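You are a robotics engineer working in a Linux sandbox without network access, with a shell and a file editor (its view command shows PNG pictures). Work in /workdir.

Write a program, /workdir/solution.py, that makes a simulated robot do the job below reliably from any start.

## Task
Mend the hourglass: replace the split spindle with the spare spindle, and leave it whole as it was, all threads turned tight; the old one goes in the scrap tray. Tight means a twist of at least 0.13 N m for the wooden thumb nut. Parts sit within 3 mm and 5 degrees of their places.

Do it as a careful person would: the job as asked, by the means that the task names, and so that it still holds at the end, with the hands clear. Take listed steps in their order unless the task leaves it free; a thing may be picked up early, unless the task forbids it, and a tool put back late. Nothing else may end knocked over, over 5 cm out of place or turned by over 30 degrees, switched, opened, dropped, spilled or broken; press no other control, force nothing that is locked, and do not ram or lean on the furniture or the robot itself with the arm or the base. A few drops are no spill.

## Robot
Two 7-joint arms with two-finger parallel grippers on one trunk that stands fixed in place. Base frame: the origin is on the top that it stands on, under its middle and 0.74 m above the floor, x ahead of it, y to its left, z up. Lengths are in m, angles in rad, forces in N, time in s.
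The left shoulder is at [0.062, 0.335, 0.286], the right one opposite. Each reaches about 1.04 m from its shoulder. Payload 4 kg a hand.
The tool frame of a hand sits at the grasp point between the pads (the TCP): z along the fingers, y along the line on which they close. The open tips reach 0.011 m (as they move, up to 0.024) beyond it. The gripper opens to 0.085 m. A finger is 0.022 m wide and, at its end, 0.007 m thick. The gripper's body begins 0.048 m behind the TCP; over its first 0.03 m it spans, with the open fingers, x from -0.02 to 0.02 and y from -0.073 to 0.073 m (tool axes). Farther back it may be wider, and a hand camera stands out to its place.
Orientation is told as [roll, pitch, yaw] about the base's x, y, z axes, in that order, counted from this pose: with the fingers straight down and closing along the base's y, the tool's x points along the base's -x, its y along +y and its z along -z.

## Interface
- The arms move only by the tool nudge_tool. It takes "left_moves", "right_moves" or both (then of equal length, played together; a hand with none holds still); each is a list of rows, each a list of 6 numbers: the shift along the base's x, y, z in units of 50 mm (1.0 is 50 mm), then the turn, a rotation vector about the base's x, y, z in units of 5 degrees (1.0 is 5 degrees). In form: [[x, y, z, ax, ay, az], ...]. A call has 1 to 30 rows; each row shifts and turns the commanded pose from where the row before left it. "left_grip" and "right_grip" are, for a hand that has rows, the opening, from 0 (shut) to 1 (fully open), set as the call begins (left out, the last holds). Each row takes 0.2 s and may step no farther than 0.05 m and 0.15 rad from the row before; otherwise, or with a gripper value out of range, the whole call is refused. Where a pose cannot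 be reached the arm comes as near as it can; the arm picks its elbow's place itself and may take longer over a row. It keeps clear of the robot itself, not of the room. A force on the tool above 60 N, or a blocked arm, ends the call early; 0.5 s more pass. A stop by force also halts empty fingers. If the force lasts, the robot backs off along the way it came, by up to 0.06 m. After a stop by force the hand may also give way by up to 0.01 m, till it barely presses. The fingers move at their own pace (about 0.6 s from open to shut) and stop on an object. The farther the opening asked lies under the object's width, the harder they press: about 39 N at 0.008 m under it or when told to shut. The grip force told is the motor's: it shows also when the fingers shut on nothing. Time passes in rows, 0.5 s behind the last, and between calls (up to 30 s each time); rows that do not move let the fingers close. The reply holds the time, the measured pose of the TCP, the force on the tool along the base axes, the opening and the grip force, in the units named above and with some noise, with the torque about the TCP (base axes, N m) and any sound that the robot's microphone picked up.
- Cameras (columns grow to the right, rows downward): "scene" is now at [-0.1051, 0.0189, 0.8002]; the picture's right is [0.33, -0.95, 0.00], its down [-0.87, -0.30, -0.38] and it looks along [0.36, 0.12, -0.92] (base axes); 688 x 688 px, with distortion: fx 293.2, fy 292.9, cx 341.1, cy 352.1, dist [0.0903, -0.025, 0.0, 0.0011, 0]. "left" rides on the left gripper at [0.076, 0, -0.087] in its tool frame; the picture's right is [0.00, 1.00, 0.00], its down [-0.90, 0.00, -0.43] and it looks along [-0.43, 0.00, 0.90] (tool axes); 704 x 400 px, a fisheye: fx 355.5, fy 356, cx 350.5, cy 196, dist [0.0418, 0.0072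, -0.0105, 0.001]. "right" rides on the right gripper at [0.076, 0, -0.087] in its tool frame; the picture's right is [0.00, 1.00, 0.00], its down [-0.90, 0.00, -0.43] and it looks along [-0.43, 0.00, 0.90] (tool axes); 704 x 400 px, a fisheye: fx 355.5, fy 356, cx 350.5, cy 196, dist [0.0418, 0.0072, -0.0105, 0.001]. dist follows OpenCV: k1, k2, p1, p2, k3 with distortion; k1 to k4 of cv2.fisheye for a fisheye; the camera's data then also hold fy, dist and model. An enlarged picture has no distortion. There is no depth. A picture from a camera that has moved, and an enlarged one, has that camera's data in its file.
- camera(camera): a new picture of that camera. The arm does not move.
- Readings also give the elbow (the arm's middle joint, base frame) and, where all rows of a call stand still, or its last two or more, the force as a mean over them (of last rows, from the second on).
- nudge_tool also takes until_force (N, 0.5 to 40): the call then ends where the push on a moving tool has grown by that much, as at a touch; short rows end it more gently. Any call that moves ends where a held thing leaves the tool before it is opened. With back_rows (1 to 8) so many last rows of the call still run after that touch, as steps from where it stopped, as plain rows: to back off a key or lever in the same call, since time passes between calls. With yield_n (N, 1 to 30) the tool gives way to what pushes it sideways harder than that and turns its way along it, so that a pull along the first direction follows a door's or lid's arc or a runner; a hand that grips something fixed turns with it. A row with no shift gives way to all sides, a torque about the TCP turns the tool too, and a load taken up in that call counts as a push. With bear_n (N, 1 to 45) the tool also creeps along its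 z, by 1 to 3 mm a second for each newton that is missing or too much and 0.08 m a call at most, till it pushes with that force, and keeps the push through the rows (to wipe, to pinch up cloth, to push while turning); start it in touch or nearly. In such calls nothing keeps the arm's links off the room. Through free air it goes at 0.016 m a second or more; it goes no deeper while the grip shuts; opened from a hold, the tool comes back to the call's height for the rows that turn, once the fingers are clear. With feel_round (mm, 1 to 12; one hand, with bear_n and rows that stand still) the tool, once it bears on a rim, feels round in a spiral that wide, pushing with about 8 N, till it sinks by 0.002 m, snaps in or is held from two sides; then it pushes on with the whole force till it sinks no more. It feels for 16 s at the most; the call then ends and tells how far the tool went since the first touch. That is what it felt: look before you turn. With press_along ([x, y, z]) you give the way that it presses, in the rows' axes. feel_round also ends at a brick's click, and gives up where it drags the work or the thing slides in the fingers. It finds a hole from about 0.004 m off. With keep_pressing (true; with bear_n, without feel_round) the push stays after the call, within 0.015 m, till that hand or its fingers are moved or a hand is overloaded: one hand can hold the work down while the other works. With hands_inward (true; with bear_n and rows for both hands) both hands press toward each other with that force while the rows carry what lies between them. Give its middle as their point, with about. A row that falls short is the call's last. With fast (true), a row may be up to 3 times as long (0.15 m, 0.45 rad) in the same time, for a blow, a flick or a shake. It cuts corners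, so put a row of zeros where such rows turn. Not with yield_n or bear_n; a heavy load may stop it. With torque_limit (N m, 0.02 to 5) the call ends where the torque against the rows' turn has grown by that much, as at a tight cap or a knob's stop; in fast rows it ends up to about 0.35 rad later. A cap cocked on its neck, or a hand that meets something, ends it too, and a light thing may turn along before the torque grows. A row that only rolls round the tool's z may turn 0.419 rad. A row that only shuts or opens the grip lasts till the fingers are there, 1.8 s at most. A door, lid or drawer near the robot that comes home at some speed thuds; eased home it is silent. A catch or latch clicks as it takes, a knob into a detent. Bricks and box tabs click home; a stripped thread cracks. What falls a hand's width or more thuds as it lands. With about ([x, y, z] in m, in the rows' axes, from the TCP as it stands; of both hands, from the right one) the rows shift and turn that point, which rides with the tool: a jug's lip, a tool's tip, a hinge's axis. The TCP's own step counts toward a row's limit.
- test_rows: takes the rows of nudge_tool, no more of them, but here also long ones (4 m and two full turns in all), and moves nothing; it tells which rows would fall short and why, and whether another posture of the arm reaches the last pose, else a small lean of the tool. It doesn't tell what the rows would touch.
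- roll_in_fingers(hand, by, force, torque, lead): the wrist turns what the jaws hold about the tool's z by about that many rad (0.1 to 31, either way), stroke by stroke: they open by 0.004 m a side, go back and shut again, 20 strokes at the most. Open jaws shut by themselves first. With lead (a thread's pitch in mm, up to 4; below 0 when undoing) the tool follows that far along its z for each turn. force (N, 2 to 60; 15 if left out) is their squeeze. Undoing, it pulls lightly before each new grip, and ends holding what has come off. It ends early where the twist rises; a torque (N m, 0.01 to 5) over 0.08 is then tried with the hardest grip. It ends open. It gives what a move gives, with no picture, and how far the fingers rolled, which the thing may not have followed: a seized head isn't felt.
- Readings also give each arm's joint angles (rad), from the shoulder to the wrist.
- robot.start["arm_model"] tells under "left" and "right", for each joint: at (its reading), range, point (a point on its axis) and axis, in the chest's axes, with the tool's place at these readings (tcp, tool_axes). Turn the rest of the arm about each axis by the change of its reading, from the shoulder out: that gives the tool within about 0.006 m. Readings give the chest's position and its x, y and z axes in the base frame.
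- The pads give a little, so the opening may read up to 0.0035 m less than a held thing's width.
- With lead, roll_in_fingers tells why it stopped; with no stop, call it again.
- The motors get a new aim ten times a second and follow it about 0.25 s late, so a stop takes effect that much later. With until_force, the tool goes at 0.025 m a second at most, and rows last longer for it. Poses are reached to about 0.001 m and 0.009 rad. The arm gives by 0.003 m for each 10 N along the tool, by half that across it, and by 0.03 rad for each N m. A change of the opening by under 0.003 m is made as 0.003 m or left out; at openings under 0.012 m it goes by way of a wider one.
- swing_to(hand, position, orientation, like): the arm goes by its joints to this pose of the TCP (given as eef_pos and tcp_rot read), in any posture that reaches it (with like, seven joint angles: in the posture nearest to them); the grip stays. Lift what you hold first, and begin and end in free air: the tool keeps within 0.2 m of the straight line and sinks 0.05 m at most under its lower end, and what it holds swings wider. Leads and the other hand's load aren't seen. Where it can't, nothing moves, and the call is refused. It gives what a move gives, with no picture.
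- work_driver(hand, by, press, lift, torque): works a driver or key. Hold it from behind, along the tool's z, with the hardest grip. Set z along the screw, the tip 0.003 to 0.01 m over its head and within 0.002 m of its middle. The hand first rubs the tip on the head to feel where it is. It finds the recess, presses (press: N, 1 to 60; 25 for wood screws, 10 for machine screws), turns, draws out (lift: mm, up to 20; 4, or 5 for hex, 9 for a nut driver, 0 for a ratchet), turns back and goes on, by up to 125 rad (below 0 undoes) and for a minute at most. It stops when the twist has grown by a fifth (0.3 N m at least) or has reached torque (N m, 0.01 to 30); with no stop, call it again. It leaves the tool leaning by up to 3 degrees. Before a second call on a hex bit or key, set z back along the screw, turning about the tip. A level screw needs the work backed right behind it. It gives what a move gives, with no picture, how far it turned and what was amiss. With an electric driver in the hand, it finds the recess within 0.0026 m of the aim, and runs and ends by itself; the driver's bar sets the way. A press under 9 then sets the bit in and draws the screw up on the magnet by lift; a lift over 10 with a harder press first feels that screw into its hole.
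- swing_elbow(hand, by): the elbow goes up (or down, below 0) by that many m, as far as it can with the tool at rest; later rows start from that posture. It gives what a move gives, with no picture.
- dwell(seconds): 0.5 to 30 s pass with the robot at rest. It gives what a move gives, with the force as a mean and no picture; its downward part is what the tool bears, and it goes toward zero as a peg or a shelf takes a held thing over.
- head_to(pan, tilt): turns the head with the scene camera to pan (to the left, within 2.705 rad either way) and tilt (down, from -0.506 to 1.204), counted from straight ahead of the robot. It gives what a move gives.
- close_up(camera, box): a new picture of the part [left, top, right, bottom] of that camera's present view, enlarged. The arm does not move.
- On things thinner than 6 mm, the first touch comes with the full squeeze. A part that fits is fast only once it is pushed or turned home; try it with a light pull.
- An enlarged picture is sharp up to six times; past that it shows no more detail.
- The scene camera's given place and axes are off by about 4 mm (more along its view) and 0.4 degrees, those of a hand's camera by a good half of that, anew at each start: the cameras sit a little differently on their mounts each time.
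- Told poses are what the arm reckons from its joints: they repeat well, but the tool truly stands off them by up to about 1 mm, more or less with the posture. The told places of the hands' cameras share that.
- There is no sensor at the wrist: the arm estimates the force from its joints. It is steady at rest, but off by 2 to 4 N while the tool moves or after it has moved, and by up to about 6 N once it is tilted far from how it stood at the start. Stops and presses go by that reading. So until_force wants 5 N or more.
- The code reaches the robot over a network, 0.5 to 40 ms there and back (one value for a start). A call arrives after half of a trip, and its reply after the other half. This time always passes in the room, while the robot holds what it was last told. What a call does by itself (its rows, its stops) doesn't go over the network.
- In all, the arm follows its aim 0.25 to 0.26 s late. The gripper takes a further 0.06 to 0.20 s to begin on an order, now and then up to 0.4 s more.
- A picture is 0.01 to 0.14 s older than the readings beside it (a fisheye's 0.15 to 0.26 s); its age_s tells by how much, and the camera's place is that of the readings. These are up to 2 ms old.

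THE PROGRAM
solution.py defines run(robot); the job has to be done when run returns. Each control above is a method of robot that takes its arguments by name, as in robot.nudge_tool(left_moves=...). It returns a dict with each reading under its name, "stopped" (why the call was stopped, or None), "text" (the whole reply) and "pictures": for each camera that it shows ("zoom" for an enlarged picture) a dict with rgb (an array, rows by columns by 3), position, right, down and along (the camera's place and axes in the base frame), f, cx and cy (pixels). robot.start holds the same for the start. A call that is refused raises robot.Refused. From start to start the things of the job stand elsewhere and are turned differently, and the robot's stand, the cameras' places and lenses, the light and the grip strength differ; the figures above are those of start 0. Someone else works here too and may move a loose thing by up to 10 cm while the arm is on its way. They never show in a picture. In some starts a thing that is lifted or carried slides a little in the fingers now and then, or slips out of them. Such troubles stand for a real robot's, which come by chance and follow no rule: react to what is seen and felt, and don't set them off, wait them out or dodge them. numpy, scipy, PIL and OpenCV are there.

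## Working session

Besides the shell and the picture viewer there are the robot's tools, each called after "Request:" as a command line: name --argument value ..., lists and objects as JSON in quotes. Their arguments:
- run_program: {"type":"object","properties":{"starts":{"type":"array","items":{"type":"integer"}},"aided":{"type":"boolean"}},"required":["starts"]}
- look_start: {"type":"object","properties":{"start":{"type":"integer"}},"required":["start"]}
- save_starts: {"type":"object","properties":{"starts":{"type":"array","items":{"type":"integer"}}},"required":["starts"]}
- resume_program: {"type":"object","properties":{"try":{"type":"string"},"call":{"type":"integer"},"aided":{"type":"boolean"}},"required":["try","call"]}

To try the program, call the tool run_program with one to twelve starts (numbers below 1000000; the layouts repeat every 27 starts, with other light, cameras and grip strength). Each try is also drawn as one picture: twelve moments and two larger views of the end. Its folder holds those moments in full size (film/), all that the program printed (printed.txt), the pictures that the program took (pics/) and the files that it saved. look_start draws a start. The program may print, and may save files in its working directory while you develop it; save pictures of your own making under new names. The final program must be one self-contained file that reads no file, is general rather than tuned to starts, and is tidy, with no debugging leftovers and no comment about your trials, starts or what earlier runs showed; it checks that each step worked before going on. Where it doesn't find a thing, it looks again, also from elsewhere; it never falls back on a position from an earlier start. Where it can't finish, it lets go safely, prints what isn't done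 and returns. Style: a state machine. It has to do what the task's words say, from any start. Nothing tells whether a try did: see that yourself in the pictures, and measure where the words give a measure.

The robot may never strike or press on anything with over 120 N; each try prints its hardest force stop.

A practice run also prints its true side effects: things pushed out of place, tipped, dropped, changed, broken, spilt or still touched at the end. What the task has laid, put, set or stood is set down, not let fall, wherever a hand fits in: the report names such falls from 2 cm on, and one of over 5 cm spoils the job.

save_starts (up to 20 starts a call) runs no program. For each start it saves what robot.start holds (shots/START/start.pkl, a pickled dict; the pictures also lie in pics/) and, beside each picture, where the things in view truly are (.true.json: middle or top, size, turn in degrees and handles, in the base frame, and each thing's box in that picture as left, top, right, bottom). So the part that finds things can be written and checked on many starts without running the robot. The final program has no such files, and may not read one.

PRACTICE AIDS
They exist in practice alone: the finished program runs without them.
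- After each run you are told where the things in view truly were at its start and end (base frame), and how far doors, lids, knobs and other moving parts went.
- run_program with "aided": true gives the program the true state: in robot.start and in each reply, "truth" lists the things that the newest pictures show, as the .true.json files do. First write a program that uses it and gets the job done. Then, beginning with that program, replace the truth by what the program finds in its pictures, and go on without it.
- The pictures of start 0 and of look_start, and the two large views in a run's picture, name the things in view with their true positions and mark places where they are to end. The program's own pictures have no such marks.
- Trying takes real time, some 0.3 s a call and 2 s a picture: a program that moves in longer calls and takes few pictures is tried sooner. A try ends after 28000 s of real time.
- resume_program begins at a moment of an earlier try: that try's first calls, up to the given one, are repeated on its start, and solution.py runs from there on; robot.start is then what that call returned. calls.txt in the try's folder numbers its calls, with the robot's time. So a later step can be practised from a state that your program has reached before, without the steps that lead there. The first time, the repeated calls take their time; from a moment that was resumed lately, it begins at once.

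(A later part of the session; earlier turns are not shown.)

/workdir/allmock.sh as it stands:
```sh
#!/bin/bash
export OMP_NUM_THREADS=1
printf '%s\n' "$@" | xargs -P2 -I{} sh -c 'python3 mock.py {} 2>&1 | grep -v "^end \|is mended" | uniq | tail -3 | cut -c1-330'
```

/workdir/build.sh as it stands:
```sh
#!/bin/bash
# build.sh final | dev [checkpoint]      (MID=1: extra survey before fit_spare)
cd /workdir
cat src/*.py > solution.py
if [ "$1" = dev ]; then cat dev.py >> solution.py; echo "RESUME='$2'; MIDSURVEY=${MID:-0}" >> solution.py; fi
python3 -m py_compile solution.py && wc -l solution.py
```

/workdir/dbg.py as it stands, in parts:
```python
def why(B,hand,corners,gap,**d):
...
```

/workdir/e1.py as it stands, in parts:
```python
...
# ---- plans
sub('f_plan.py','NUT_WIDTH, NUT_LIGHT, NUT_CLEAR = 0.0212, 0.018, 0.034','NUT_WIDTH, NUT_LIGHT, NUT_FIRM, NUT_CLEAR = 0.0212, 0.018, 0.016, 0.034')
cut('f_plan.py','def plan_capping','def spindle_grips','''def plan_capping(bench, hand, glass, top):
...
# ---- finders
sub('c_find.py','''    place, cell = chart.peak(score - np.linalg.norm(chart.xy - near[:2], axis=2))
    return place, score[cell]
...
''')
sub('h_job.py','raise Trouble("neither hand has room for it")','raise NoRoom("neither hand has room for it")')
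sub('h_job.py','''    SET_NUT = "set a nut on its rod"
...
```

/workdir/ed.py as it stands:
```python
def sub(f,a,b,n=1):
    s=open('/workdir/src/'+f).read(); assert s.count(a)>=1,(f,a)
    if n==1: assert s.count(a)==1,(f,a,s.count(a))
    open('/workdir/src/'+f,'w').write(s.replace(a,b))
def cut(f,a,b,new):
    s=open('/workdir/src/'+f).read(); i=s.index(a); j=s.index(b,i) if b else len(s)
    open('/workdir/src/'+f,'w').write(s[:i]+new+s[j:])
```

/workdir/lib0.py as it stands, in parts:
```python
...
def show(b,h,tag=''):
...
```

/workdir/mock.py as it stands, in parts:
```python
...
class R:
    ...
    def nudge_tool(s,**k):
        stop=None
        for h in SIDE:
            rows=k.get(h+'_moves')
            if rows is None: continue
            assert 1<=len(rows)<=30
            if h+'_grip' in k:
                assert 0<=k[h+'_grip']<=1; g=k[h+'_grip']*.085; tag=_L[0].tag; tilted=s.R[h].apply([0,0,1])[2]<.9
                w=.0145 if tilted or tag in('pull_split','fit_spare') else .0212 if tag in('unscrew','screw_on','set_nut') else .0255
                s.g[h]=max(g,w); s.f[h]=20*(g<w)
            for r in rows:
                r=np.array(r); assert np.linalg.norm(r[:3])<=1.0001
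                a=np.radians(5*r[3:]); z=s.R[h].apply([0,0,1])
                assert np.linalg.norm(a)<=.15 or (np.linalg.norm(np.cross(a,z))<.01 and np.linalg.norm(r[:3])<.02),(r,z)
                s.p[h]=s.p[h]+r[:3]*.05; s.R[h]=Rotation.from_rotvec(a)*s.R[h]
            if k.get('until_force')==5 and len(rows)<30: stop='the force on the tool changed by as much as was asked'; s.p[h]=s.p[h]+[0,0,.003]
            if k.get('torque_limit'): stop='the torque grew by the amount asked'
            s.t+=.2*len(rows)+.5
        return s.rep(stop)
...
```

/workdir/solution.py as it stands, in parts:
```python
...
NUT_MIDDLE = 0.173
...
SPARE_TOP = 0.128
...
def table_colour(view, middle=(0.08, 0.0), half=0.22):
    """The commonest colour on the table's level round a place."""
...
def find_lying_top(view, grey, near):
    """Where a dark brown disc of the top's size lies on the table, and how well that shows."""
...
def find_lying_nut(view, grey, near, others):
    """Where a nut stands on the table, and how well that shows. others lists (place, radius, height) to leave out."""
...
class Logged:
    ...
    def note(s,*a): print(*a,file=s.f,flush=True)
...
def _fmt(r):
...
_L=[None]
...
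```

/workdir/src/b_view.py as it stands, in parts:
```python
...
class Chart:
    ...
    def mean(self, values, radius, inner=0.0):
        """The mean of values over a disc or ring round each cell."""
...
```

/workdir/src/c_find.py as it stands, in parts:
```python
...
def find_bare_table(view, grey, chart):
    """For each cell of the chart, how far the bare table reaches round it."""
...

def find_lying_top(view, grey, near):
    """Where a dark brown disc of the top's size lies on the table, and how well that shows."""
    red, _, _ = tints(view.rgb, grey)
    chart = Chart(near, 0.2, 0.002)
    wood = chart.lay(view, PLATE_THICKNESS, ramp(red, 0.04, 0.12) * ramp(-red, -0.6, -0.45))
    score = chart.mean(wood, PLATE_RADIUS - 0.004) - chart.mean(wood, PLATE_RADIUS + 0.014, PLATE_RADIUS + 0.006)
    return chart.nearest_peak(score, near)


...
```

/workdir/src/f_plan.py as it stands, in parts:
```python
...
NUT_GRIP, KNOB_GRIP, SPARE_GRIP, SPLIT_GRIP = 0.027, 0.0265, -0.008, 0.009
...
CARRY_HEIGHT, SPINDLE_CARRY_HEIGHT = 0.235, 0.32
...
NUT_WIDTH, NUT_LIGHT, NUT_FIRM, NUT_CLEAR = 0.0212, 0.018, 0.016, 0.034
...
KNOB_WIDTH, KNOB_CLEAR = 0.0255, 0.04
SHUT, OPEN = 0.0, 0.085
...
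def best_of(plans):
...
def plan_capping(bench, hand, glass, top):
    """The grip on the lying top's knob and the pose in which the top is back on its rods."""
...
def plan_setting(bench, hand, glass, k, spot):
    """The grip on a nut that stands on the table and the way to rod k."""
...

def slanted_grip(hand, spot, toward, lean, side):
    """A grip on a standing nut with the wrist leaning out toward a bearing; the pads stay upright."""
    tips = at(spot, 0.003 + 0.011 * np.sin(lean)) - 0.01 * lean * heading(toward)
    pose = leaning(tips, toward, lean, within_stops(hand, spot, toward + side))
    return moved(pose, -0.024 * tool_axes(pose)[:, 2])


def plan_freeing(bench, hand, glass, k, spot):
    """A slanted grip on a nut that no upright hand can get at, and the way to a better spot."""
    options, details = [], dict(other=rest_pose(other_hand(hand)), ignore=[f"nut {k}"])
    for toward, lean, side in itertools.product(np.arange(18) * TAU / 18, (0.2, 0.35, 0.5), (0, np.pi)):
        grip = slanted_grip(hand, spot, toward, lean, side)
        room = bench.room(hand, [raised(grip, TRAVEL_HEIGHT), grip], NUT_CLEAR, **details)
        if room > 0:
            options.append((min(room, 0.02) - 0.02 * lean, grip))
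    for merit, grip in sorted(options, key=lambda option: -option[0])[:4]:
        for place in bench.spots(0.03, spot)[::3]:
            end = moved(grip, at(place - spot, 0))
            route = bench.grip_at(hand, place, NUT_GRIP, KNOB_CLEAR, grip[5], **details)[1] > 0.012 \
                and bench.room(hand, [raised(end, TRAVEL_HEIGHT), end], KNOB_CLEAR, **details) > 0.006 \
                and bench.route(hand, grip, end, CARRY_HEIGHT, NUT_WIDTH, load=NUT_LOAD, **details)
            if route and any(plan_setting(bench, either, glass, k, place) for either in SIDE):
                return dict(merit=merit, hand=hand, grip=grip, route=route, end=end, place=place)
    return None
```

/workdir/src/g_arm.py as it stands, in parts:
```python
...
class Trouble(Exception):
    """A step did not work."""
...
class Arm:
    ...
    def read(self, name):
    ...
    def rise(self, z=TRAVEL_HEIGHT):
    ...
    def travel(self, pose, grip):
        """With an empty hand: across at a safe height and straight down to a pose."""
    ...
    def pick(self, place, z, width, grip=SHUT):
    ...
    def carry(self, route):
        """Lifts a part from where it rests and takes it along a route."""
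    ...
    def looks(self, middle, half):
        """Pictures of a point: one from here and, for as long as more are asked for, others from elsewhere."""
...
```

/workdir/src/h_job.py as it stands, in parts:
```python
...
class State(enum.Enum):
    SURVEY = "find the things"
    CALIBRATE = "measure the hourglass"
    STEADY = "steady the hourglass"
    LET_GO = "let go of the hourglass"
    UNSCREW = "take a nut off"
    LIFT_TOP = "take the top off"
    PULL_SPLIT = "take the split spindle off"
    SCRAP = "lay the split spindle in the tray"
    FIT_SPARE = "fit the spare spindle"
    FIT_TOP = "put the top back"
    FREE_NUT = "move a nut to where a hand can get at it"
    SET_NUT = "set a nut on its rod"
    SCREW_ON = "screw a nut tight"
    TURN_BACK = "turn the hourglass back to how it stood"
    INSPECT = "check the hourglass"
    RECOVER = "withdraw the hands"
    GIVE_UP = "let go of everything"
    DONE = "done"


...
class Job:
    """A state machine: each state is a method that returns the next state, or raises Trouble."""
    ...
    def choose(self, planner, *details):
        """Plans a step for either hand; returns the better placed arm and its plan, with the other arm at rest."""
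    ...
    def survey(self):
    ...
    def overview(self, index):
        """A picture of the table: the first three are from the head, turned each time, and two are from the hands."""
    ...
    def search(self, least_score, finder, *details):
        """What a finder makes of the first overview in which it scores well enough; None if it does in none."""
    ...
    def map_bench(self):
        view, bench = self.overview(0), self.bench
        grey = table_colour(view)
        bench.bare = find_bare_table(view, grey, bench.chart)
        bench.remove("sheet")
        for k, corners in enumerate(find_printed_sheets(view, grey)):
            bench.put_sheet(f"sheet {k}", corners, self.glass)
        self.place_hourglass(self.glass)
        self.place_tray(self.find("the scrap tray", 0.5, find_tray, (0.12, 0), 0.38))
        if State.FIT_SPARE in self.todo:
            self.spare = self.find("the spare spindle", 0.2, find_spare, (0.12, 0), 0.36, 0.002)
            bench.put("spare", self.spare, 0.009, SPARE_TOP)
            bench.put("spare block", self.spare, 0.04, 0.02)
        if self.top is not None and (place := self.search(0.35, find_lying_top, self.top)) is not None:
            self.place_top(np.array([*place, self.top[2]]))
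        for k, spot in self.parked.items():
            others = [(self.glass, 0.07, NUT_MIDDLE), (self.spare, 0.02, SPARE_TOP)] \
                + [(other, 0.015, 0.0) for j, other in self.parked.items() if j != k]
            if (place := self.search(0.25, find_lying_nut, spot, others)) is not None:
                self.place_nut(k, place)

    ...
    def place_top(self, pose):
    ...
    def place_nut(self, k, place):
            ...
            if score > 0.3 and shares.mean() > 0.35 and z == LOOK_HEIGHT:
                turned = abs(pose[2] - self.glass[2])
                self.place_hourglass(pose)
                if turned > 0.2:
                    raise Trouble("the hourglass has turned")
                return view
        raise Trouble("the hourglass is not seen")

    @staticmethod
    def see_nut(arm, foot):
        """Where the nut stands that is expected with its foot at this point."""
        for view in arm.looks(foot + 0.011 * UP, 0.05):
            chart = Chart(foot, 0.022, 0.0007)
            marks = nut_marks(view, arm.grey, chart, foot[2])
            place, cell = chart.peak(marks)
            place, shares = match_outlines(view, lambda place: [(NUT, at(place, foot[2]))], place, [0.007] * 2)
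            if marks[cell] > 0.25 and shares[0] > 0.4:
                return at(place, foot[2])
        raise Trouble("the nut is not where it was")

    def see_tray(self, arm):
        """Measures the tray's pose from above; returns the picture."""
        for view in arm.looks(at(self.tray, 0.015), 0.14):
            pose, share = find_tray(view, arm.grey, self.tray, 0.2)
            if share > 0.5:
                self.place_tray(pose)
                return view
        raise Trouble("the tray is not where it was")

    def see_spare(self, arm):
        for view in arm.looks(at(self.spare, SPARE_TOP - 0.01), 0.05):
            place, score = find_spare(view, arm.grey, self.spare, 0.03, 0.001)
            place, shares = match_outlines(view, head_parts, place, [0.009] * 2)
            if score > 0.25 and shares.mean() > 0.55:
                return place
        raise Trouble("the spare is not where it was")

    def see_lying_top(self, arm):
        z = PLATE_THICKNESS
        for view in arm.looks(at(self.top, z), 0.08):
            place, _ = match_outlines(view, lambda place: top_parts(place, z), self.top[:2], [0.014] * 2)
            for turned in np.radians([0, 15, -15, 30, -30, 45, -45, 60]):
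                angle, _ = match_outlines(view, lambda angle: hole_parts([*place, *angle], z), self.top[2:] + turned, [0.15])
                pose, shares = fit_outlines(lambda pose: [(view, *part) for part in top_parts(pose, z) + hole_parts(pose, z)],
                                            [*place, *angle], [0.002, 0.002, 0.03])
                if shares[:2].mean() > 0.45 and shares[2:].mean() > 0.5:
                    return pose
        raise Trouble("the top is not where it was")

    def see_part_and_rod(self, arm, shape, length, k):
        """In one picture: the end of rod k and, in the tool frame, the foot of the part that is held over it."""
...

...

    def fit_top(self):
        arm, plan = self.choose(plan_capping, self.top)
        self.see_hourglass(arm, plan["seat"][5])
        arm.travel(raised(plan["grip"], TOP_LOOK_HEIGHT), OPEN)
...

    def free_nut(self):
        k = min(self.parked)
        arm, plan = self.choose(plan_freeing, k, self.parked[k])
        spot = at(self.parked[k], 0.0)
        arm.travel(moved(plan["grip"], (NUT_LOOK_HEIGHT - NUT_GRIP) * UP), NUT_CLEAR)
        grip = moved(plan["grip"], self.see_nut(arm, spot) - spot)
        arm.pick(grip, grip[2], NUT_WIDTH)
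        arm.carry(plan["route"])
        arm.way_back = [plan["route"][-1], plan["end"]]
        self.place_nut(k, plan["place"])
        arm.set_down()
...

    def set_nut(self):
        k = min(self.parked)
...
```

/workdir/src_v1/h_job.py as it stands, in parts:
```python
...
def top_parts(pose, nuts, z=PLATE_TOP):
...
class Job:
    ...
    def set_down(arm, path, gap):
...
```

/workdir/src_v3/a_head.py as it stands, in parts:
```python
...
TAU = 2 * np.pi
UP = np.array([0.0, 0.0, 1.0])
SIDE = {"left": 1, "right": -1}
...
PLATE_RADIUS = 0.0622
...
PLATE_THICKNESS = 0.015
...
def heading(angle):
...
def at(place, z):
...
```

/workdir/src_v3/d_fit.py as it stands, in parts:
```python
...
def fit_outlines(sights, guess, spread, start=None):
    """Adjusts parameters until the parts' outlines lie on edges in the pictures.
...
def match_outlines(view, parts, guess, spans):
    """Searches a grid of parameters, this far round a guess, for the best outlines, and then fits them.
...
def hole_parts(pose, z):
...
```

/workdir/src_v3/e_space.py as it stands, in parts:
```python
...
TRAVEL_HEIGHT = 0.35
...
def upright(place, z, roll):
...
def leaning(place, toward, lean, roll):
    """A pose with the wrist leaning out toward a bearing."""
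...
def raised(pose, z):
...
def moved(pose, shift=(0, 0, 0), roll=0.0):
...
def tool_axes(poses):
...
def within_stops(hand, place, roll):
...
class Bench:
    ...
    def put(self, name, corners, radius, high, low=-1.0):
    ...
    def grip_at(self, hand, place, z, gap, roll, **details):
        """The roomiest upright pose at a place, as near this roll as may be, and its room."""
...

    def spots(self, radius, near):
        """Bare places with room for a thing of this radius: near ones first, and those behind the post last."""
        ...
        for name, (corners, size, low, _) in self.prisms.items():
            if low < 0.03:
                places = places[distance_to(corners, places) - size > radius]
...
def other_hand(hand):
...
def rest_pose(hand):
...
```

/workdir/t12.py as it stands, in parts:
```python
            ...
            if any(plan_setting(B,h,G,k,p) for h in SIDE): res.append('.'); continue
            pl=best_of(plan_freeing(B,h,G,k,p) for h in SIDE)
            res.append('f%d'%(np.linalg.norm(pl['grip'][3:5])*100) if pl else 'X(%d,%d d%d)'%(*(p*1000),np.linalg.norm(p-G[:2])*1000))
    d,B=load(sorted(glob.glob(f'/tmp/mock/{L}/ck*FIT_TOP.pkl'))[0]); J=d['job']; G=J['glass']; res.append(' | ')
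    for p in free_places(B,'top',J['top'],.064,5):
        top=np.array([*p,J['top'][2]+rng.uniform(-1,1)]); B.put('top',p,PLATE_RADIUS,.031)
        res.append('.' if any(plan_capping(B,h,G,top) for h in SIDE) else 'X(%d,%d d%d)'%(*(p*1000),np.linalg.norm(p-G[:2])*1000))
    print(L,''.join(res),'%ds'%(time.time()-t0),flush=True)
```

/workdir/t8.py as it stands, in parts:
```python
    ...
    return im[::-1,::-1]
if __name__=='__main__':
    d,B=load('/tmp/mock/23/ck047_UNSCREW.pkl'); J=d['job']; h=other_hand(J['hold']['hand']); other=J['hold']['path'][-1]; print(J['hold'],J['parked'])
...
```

```bash
cd /workdir; export OMP_NUM_THREADS=1; cat > e2.py <<'E'
from ed import *
cut('f_plan.py','def slanted_grip',None,'''def slanted_grip(hand, foot, toward, lean, side):
    """A grip on a nut or a knob with the wrist leaning out toward a bearing; the pads stay upright."""
    tips = foot + (0.003 + 0.011 * np.sin(lean)) * UP - 0.01 * lean * heading(toward)
    pose = leaning(tips, toward, lean, within_stops(hand, foot, toward + side))
    return moved(pose, -0.024 * tool_axes(pose)[:, 2])


def plan_freeing(bench, hand, glass, name, foot, radius, is_good):
    """A slanted grip on a part that no upright hand can get at, and the way to a place that is_good.

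    foot is the foot of the nut or the knob, and radius is that of the whole part.
    """
    options, details = [], dict(other=rest_pose(other_hand(hand)), ignore=[name])
    for toward, lean, side in itertools.product(np.arange(18) * TAU / 18, (0.2, 0.35, 0.5, 0.7), (0, np.pi)):
        grip = slanted_grip(hand, foot, toward, lean, side)
        room = bench.room(hand, [raised(grip, TRAVEL_HEIGHT), grip], KNOB_CLEAR, **details)
        if room > 0:
            options.append((min(room, 0.02) - 0.02 * lean, grip))
    for merit, grip in sorted(options, key=lambda option: -option[0])[:4]:
        rim = [foot + radius * heading(angle) - grip[:3] for angle in np.arange(16) * TAU / 16]
        load = np.column_stack([rim @ tool_axes(grip), np.full(16, 0.012)])
        for place in bench.spots(radius + 0.012, foot)[::3]:
            end = moved(grip, at(place, 0) - at(foot, 0))
            route = [raised(grip, CARRY_HEIGHT), raised(end, CARRY_HEIGHT)]
            if bench.grip_at(hand, place, grip[2], OPEN, grip[5], **details)[1] > 0.006 \\
                    and bench.room(hand, [raised(end, TRAVEL_HEIGHT), end], KNOB_CLEAR, **details) > 0.003 \\
                    and bench.room(hand, [*route, raised(end, 0.09)], KNOB_WIDTH, load=load, **details) > 0 \\
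                    and any(is_good(either, place) for either in SIDE):
                return dict(merit=merit, hand=hand, grip=grip, route=route, end=end, place=place)
    return None
''')
sub('h_job.py','''    FIT_TOP = "put the top back"
''','''    FREE_TOP = "move the top to where a hand can get at it"
    FIT_TOP = "put the top back"
''')
cut('h_job.py','    def free_nut','    def set_nut','''    def free_nut(self):
        k = min(self.parked)
        foot = at(self.parked[k], 0.0)
        arm, plan = self.choose(plan_freeing, f"nut {k}", foot, 0.014,
                                lambda hand, place: plan_setting(self.bench, hand, self.glass, k, place))
        self.shift_part(arm, plan, NUT_WIDTH, lambda: self.see_nut(arm, foot) - foot)
        self.place_nut(k, plan["place"])
        return State.SET_NUT

''')
sub('h_job.py','''    def fit_top(self):
        arm, plan = self.choose(plan_capping, self.top)
''','''    @staticmethod
    def shift_part(arm, plan, width, sight):
        """Takes a part to a better place with a slanted hand. sight() tells how far it lies from where expected."""
        arm.travel(moved(plan["grip"], 0.035 * UP), KNOB_CLEAR)
        grip = moved(plan["grip"], at(sight(), 0))
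        arm.pick(grip, grip[2], width)
        arm.carry(plan["route"])
        arm.way_back = [plan["route"][-1], plan["end"]]
        arm.set_down()
        arm.rise()

    def free_top(self):
        angle = self.top[2]
        arm, plan = self.choose(plan_freeing, "top", at(self.top, PLATE_THICKNESS), PLATE_RADIUS,
                                lambda hand, place: plan_capping(self.bench, hand, self.glass, [*place, angle]))
        self.shift_part(arm, plan, KNOB_WIDTH, lambda: self.see_lying_top(arm, holes=0.0) - self.top)
        self.place_top(np.array([*plan["place"], angle]))
        return State.FIT_TOP

    def fit_top(self):
        try:
            arm, plan = self.choose(plan_capping, self.top)
        except NoRoom:
            return State.FREE_TOP
''')
cut('h_job.py','    def see_lying_top','    def see_part_and_rod','''    def see_lying_top(self, arm, holes=0.5):
        """The pose of the top on the table; this share of its holes' outlines has to show."""
        def sights(pose):
            return [(view, *part) for part in top_parts(pose, z) + hole_parts(pose, z)]

        z = PLATE_THICKNESS
        for view in arm.looks(at(self.top, z), 0.08):
            place, _ = match_outlines(view, lambda place: top_parts(place, z), self.top[:2], [0.014] * 2)
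            for guess in self.top[2] + np.radians([0, 15, -15, 30, -30, 45, -45, 60]):
                angle, _ = match_outlines(view, lambda angle: hole_parts([*place, *angle], z), [guess], [0.15])
                pose, shares = fit_outlines(sights, [*place, *angle], [0.002, 0.002, 0.03])
                if shares[:2].mean() > 0.45 and shares[2:].mean() >= holes:
                    return pose
        raise Trouble("the top is not where it was")

''')
E
python3 e2.py; python3 - <<'E'
s=open('/workdir/t12.py').read()
s=s.replace("pl=best_of(plan_freeing(B,h,G,k,p) for h in SIDE)","pl=best_of(plan_freeing(B,h,G,f'nut {k}',at(p,0),.014,lambda h,q:plan_setting(B,h,G,k,q)) for h in SIDE)")
s=s.replace("""res.append('.' if any(plan_capping(B,h,G,top) for h in SIDE) else ""","""res.append('.' if any(plan_capping(B,h,G,top) for h in SIDE) else 'F%d'%(np.linalg.norm(pl['grip'][3:5])*100) if (pl:=best_of(plan_freeing(B,h,G,'top',at(p,.015),PLATE_RADIUS,lambda h,q:plan_capping(B,h,G,[*q,top[2]])) for h in SIDE)) else """)
open('/workdir/t12.py','w').write(s)
E
printf '%s\n' 0 1 2 3 4 5 6 7 8 9 10 11 12 13 14 15 16 17 18 19 20 21 23 26 | timeout 570 xargs -P2 -I{} python3 t12.py {}
```

```text
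0 .....f20..f35...... | .X(178,-261 d280)... 12s
1 f20X(-35,61 d206)....f20f35f35...f70.. | ..... 22s
2 .....f20.f35..f20..f35. | X(0,-219 d240).X(-6,-218 d245).. 23s
3 f20...f35f35f20f20.f20.X(28,262 d308)f35.f20 | ..... 45s
4 .f35f20f20X(53,46 d100).f20f20f20f20f20f20f50f20f35 | ...X(173,255 d242)X(174,265 d252) 51s
5 f20...f20f20.f35f35.f35f35... | .X(-11,-219 d325)... 29s
7 f20X(-35,61 d214)....f20f35.....f35. | ..... 19s
6 .....f20f35f20f35..X(21,-256 d187)f20f20X(-5,-279 d218) | ...X(70,197 d439). 59s
8 f20...f35.f70..f35f20f20f35X(-19,274 d286). | ..... 33s
9 ..f35..f35f35f20f20...f70f35. | ..... 18s
10 X(-35,61 d213)...f20.f35....f20f20.. | .F20.F20F20 24s
11 .X(168,-142 d189)...f20f35.f20.f35...f20 | ..... 16s
12 X(-35,61 d243)...f35..f20f35.f20..f35f35 | ..... 21s
13 f35.f35f20.f35f35f35X(94,29 d136)f35.f35..f35 | ...X(54,-207 d282). 46s
14 f20f35.f20.f35..f20f20.f70f20.f20 | ..... 40s
15 f35.f20f35f20.X(225,-76 d81)...f35f20f20.. | ..... 25s
16 ...f35.f35...f20.f35.f35f20 | .X(166,-273 d259)X(190,-286 d270).. 37s
17 ...f35f35.....f20.f20.. | ....F20 32s
18 X(113,-84 d85)X(57,-68 d79)f35f35f49.....f70.... | ..... 13s
20 ..f35.X(117,55 d90)f35......... | .F35F20.. 15s
21 .......f20f20....f20. | ..F50.. 16s
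19 f20f20..f20f20f35f35.f35.f35..f20 | X(-146,-213 d362)X(-107,-247 d347)X(-104,-255 d349)X(-137,-195 d345)X(-119,-291 d384) 55s
23 ......f20..f20..X(-89,176 d366).. | .X(180,289 d447)X(84,198 d345).. 51s
26 .f35..f20f20f35f35.f70.f20f20.. | X(-107,-247 d293)X(-104,-255 d294)X(-119,-291 d327)X(-126,-290 d332)X(-139,-237 d318) 37s
```

```bash
cd /workdir; export OMP_NUM_THREADS=1; cat > t13.py <<'E'
exec(open('t8.py').read().split("if __name__")[0])
import collections
for L,x,y in [(19,-146,-213),(26,-107,-247),(23,84,198),(2,0,-219),(0,178,-261),(4,173,255),(6,70,197)]:
    d,B=load(sorted(glob.glob(f'/tmp/mock/{L}/ck*FIT_TOP.pkl'))[0]); J=d['job']; p=np.array([x,y])/1000; G=J['glass']; print(L,x,y,'was',J['top'].round(3),'glass',G.round(3))
    B.put('top',p,PLATE_RADIUS,.031); foot=at(p,.015); radius=PLATE_RADIUS
    for h in SIDE:
        det=dict(other=rest_pose(other_hand(h)),ignore=['top']); options=[]
        for toward,lean,side in itertools.product(np.arange(18)*TAU/18,(.2,.35,.5,.7),(0,np.pi)):
            g=slanted_grip(h,foot,toward,lean,side); r=B.room(h,[raised(g,.35),g],KNOB_CLEAR,**det)
            if r>0: options.append((min(r,.02)-.02*lean,g))
        C=collections.Counter(); S=B.spots(radius+.012,foot)
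        for merit,grip in sorted(options,key=lambda o:-o[0])[:2]:
            rim=[foot+radius*heading(a)-grip[:3] for a in np.arange(16)*TAU/16]; load_=np.column_stack([rim@tool_axes(grip),np.full(16,.012)])
            for place in S[::3]:
                end=moved(grip,at(place,0)-at(foot,0)); route=[raised(grip,CARRY_HEIGHT),raised(end,CARRY_HEIGHT)]
                if B.grip_at(h,place,grip[2],OPEN,grip[5],**det)[1]<=.006: C['up']+=1
                elif B.room(h,[raised(end,.35),end],KNOB_CLEAR,**det)<=.003: C['end '+why(B,h,[raised(end,.35),end],KNOB_CLEAR,**det)[:8]]+=1
                elif B.room(h,[*route,raised(end,.09)],KNOB_WIDTH,load=load_,**det)<=0: C['route '+why(B,h,[*route,raised(end,.09)],KNOB_WIDTH,load=load_,**det)[:8]]+=1
                else: C['cap']+=1
        print('  ',h,len(options),len(S),dict(C))
E
python3 t13.py
```

```text
19 -146 -213 was [-0.054 -0.222  1.493] glass [ 0.172 -0.041  1.99 ]
   left 10 0 {}
   right 14 0 {}
26 -107 -247 was [-0.054 -0.222  1.879] glass [ 0.15  -0.106  2.286]
   left 16 0 {}
   right 13 0 {}
23 84 198 was [0.15  0.198 1.287] glass [ 0.082 -0.147  1.693]
   left 9 91 {'up': 62}
   right 42 91 {'end J[7] [2.': 9, 'route other -0': 18, 'end sheet 1 ': 1, 'up': 34}
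2 0 -219 was [ 0.066 -0.15  -0.243] glass [ 0.185 -0.065 -0.663]
   left 14 70 {'end J[7] [-3': 1, 'end J[7] [-2': 1, 'up': 44, 'route other -0': 1, 'end other 0.': 1}
   right 3 70 {'up': 32, 'end J[4 6] [': 16}
0 178 -261 was [ 0.21  -0.234 -0.418] glass [ 0.222  0.016 -0.559]
   left 37 186 {'end other -0': 6, 'route other -0': 6, 'up': 110, 'end other 0.': 2}
   right 14 186 {'up': 106, 'end J[4] [2.': 11, 'end J[4 5] [': 5, 'end J[4] [1.': 2}
4 173 255 was [ 0.186  0.174 -1.215] glass [ 0.148  0.014 -1.221]
   left 14 2 {'up': 2}
   right 36 2 {'up': 2}
6 70 197 was [0.078 0.126 1.477] glass [ 0.205 -0.22   1.309]
   left 9 192 {'up': 126, 'end J[4 6] [': 2}
   right 41 192 {'route other -0': 14, 'up': 80, 'end J[4] [1.': 13, 'route post 3 -': 12, 'route post 4 -': 1, 'end J[1] [2.': 1, 'end J[4 5 6 ': 2, 'end J[4 6] [': 3, 'end J[4 5] [': 1, 'route J[7] [-3': 1}
```

```bash
cd /workdir; export OMP_NUM_THREADS=1; cat > e3.py <<'E'
from ed import *
cut('f_plan.py','def plan_freeing',None,'''def plan_freeing(bench, hand, glass, name, foot, radius, is_good):
    """A slanted grip on a part that no upright hand can get at, and a shift (x, y, turn) of it that is_good.

    foot is the foot of the nut or the knob, and radius is that of the whole part.
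    """
    options, details = [], dict(other=rest_pose(other_hand(hand)), ignore=[name])
    for slant in itertools.product(np.arange(18) * TAU / 18, (0.2, 0.35, 0.5, 0.7), (0, np.pi)):
        grip = slanted_grip(hand, foot, *slant)
        room = bench.room(hand, [raised(grip, TRAVEL_HEIGHT), grip], KNOB_CLEAR, **details)
        if room > 0:
            options.append((min(room, 0.02) - 0.02 * slant[1], grip, slant))
    options = sorted(options, key=lambda option: -option[0])[:6]
    places = [place for place in bench.spots(radius + 0.004, foot, name)[:400] if options and any(
        bench.grip_at(either, place, foot[2] + NUT_GRIP, OPEN, 0, other=rest_pose(other_hand(either)),
                      ignore=[name])[1] > 0.006 for either in SIDE)]
    for place in places[::1 + len(places) // 30]:
        for (merit, grip, (toward, lean, side)), spin in itertools.product(options, (0, 0.6, -0.6, 1.2, -1.2)):
            end = slanted_grip(hand, at(place, foot[2]), toward + spin, lean, side)
            route = [raised(grip, 0.1), raised(end, 0.1)]
            rim = [foot + radius * heading(angle) - grip[:3] for angle in np.arange(16) * TAU / 16]
            load = np.column_stack([rim @ tool_axes(grip), np.full(16, 0.012)])
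            shift = np.array([*(place - foot[:2]), spin])
            if abs(end[5] - grip[5]) < 1.5 \\
                    and bench.room(hand, [raised(end, TRAVEL_HEIGHT), end], KNOB_CLEAR, **details) > 0.003 \\
                    and bench.room(hand, route, KNOB_WIDTH, load=load, **details) > 0 \\
                    and any(is_good(either, shift) for either in SIDE):
                return dict(merit=merit, hand=hand, grip=grip, route=route, end=end, shift=shift)
    return None
''')
sub('e_space.py','''    def spots(self, radius, near):''','''    def spots(self, radius, near, ignore=None):''')
sub('e_space.py','''            if low < 0.03:''','''            if low < 0.03 and name != ignore:''')
sub('h_job.py','''        bench.bare = find_bare_table(view, grey, bench.chart)''','''        bench.bare = np.maximum(bench.bare, find_bare_table(view, grey, bench.chart))''')
sub('h_job.py','''lambda hand, place: plan_setting(self.bench, hand, self.glass, k, place))''','''lambda hand, shift: plan_setting(self.bench, hand, self.glass, k, foot + shift))''')
sub('h_job.py','''self.place_nut(k, plan["place"])''','''self.place_nut(k, foot + plan["shift"])''')
sub('h_job.py','''        angle = self.top[2]
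''','')
sub('h_job.py','''lambda hand, place: plan_capping(self.bench, hand, self.glass, [*place, angle]))''','''lambda hand, shift: plan_capping(self.bench, hand, self.glass, self.top + shift))''')
sub('h_job.py','''self.place_top(np.array([*plan["place"], angle]))''','''self.place_top(self.top + plan["shift"])''')
E
python3 e3.py; sed -i 's/plan_setting(B,h,G,k,q)/plan_setting(B,h,G,k,p+q[:2])/; s/\[\*q,top\[2\]\]/top+q/' t12.py
printf '%s\n' 0 2 4 6 13 16 19 23 26 1 3 5 11 18 | timeout 570 xargs -P2 -I{} python3 t12.py {}
```

```text
0 .....f20..f35...... | .F50... 50s
2 .....f20.f35..f20..X(78,48 d156). | F70.F70.. 118s
6 .....f20f35f20f35..f70f20f20f70 | ...F50. 94s
4 .f50f20f20X(53,46 d100).f20f20f20f20f20f20f20f20f20 | ...F50F50 179s
16 ...f35.f35...f20.f35.f50f20 | .X(166,-273 d259)F50.. 128s
13 f35.f35f20.X(87,32 d143)f35f35X(94,29 d136)f35.f35..f35 | ...F50. 156s
23 ......f20..f20..X(-89,176 d366).. | .F50F50.. 123s
19 f20f20..f20f20f35f35.f35.f35..f20 | F20F35F35F35F49 191s
```

```bash
cd /workdir; export OMP_NUM_THREADS=1; python3 - <<'E'
from ed import *
sub('f_plan.py','room = bench.room(hand, [raised(grip, TRAVEL_HEIGHT), grip], KNOB_CLEAR, **details)','room = bench.room(hand, [raised(grip, TRAVEL_HEIGHT), grip], NUT_CLEAR, **details)')
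sub('h_job.py','arm.travel(moved(plan["grip"], 0.035 * UP), KNOB_CLEAR)','arm.travel(moved(plan["grip"], 0.035 * UP), NUT_CLEAR)')
E
cat > exp_force.py <<'E'

_done=set(); _sg=slanted_grip; _pf=plan_freeing; _lean=[0]
def slanted_grip(hand,foot,toward,lean,side): return _sg(hand,foot,toward,max(lean,_lean[0]),side)
def plan_freeing(bench,hand,glass,name,foot,radius,is_good):
    p=_pf(bench,hand,glass,name,foot,radius,lambda h,s:(not _lean[0] or np.hypot(*s[:2])>.02) and is_good(h,s))
    _L[0].note('  > freeing',hand,p and (p['grip'].round(3),p['shift'].round(3))); return p
def _force(name,free):
    fn=getattr(Job,name)
    def f(self):
        if name not in _done and (name=='fit_top' or len(self.parked)==1):
            _done.add(name); _lean[0]=[.35,.5,.7][int(abs(self.tray[0])*1e4+len(_done))%3]
            try: return getattr(self,free)()
            except NoRoom: self.robot.note('  > forced freeing: no room')
            finally: _lean[0]=0
        return fn(self)
    setattr(Job,name,f)
_force('fit_top','free_top'); _force('set_nut','free_nut')
_fsp=Job.fit_spare
def _allviews(self):
    if 'views' not in _done:
        _done.add('views'); self.survey()
        for i in range(5):
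            v=self.overview(i); g=table_colour(v); self.robot.note('  > VIEW',i,'top',_fmt(self.top),'nuts',[_fmt(p) for p in self.parked.values()])
            find_lying_top(v,g,self.top)
            for k,spot in self.parked.items(): find_lying_nut(v,g,spot,[(self.glass,0.07,NUT_MIDDLE),(self.spare,0.02,SPARE_TOP)]+[(o,0.015,0.0) for j,o in self.parked.items() if j!=k])
    return _fsp(self)
Job.fit_spare=_allviews
E
./build.sh dev; cat exp_force.py >> solution.py; sed -i "s/w=.0145 if tilted or tag in('pull_split','fit_spare') else .0212 if tag in('unscrew','screw_on','set_nut') else .0255/w=.0145 if (tilted and 'free' not in tag) or tag in('pull_split','fit_spare') else .0212 if tag in('unscrew','screw_on','set_nut','free_nut') else .0255/" mock.py; ./allmock.sh 16 3 | cut -c1-300; grep -h 'freeing\|!!' /tmp/mock/16/log.txt /tmp/mock/3/log.txt; cp -r src src_v4
```

```text
1963 solution.py
Could not move the top to where a hand can get at it: neither hand has room for it.
Not done: put the top back; set a nut on its rod; set a nut on its rod; set a nut on its rod; screw a nut tight; screw a nut tight; screw a nut tight; turn the hourglass back to how it stood; check the hourglass.
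3 [Hl m0.4 spin40 01] [Hl m0.8 spin0 01] [Hl m0.4 spin120 2] [Hl m0.8 spin0 2] liL-35 liR0 puL74 pu- fe- feR19 fe- feR19 ca- ca- ca- ca- ca- ca- ca- ca- ca- ca- ca- ca- 54s
Could not move the top to where a hand can get at it: neither hand has room for it.
Not done: put the top back; set a nut on its rod; set a nut on its rod; set a nut on its rod; screw a nut tight; screw a nut tight; screw a nut tight; turn the hourglass back to how it stood; check the hourglass.
16 [Hr m1.8 spin0 12] [Hl m1.7 spin0 0] liL-50 liR-228 pu- puR75 feL19 fe- feL19 fe- ca- ca- ca- ca- ca- ca- ca- ca- ca- ca- ca- ca- 59s
!! fit_spare the left fingers do not hold the part
  > freeing left None
  > freeing right None
!! free_top neither hand has room for it
  > forced freeing: no room
  > freeing left None
  > freeing right None
!! free_top neither hand has room for it
  > freeing left None
  > freeing right None
!! free_top neither hand has room for it
  > freeing left None
  > freeing right None
!! free_top neither hand has room for it
  > freeing left None
  > freeing right None
!! free_top neither hand has room for it
  > freeing left None
  > freeing right None
!! free_top neither hand has room for it
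  > freeing left None
  > freeing right None
!! free_top neither hand has room for it
!! fit_spare the right fingers do not hold the part
  > freeing left None
  > freeing right None
!! free_top neither hand has room for it
  > forced freeing: no room
  > freeing left None
  > freeing right None
!! free_top neither hand has room for it
  > freeing left None
  > freeing right None
!! free_top neither hand has room for it
  > freeing left None
  > freeing right None
!! free_top neither hand has room for it
  > freeing left None
  > freeing right None
!! free_top neither hand has room for it
  > freeing left None
  > freeing right None
!! free_top neither hand has room for it
  > freeing left None
  > freeing right None
!! free_top neither hand has room for it
```

```bash
cd /workdir; export OMP_NUM_THREADS=1; grep -h 'find_lying_top' /tmp/mock/16/log.txt | head -2; sed -i "s/^tray_filling=.*/tray_filling=lambda *a:.2; find_lying_top=lambda v,g,n:(n[:2],1.); find_lying_nut=lambda v,g,n,o:(n[:2],1.)/" mock.py; sed -i "s/    return _fsp(self)/    self.robot.tag='fit_spare'; return _fsp(self)/" exp_force.py; ./build.sh dev; cat exp_force.py >> solution.py; ./allmock.sh 16 3 | cut -c1-300; grep -h 'freeing\|!!' /tmp/mock/16/log.txt /tmp/mock/3/log.txt
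```

```text
    ~ find_lying_top 0.38 [116.0, -144.0]
    ~ find_lying_top 0.51 [116.0, -144.0]
1963 solution.py
3 [Hl m0.4 spin40 01] [Hl m0.8 spin0 01] [Hl m0.4 spin120 2] [Hl m0.8 spin0 2] liL-35 liR0 puL74 pu- fe- feR19 caL11 caL11 caL11 caR10 seL19 seR19 se- seR20 se- seR12 se- seR12 se- seR12 [Hl m0.8 spin0 02] [Hl m0.4 spin120 1] [Hl m0.8 spin0 1] 43s
16 [Hr m1.8 spin0 12] [Hl m1.7 spin0 0] liL-50 liR-228 pu- puR75 feL19 fe- caL13 caL13 caL13 ca- seL21 seR21 seL17 seR19 seL15 seL20 seL15 se- [Hr m1.8 spin0 12] [Hl m1.7 spin0 0] 50s
  > freeing left (array([ 0.202, -0.244,  0.044, -0.12 ,  0.329,  0.349]), array([ 0.   , -0.024,  0.   ]))
  > freeing right (array([ 0.203, -0.246,  0.044,  0.   ,  0.35 ,  0.   ]), array([ 0.   , -0.024,  0.   ]))
  > freeing left (array([ 0.023, -0.106,  0.029,  0.321,  0.383, -0.698]), array([0.024, 0.   , 0.   ]))
  > freeing right (array([ 0.01 , -0.105,  0.028,  0.239, -0.658,  3.491]), array([ 0.  , -0.06, -0.6 ]))
  > freeing left (array([ 0.24 ,  0.167,  0.043, -0.45 ,  0.536,  0.698]), array([-0.012, -0.024,  0.   ]))
  > freeing right (array([ 0.226,  0.162,  0.043, -0.   , -0.7  , -0.   ]), array([-0.012, -0.024,  0.   ]))
  > freeing left (array([ 0.021,  0.18 ,  0.029,  0.433,  0.25 , -1.047]), array([0.036, 0.   , 0.   ]))
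  > freeing right (array([ 0.02 ,  0.182,  0.029,  0.303,  0.175, -1.047]), array([0.036, 0.   , 0.   ]))
```

```bash
cd /workdir; export OMP_NUM_THREADS=1; python3 - <<'E'
from ed import *
sub('c_find.py','def find_lying_top(view, grey, near):','def find_lying_top(view, grey, near, glass):')
sub('c_find.py','''PLATE_RADIUS + 0.014, PLATE_RADIUS + 0.006)
''','''PLATE_RADIUS + 0.014, PLATE_RADIUS + 0.006)
    score[np.linalg.norm(chart.xy - glass[:2], axis=2) < 1.8 * PLATE_RADIUS] = -1
''')
sub('h_job.py','self.search(0.35, find_lying_top, self.top)','self.search(0.5, find_lying_top, self.top, self.glass)')
E
sed -i 's/find_lying_top(v,g,self.top)/find_lying_top(v,g,self.top,self.glass)/' exp_force.py; sed -i 's/find_lying_top=lambda v,g,n:/find_lying_top=lambda v,g,n,gl:/' mock.py; ./build.sh dev; cat exp_force.py >> solution.py; ./allmock.sh 19 5 | cut -c1-300; rm -r src_v4; cp -r src src_v4; python3 -c "
for s in [97,57,76,111,127,131,134,112,114,126]: print(s,s%27,end='; ')"
```

```text
1964 solution.py
5 [Hl m1.9 spin0 02] [Hr m1.9 spin0 1] liL-58 liR-142 puL74 puR74 feL3 fe- caL18 caL18 caL18 ca- seL13 seR21 seL20 seR21 seL21 seL21 seL21 se- [Hl m1.9 spin0 02] [Hr m1.9 spin0 1] 55s
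19 [Hr m1.7 spin0 12] [Hr m1.1 spin120 0] [Hr m1.5 spin0 0] li- liR-232 pu- puR74 feL7 fe- ca- caR19 seL19 se- seL20 seR20 seL16 seL21 seL16 se- [Hr m1.5 spin0 01] [Hr m1.3 spin-120 2] [Hr m1.7 spin0 2] 72s
97 16; 57 3; 76 22; 111 3; 127 19; 131 23; 134 26; 112 4; 114 6; 126 18; 
```

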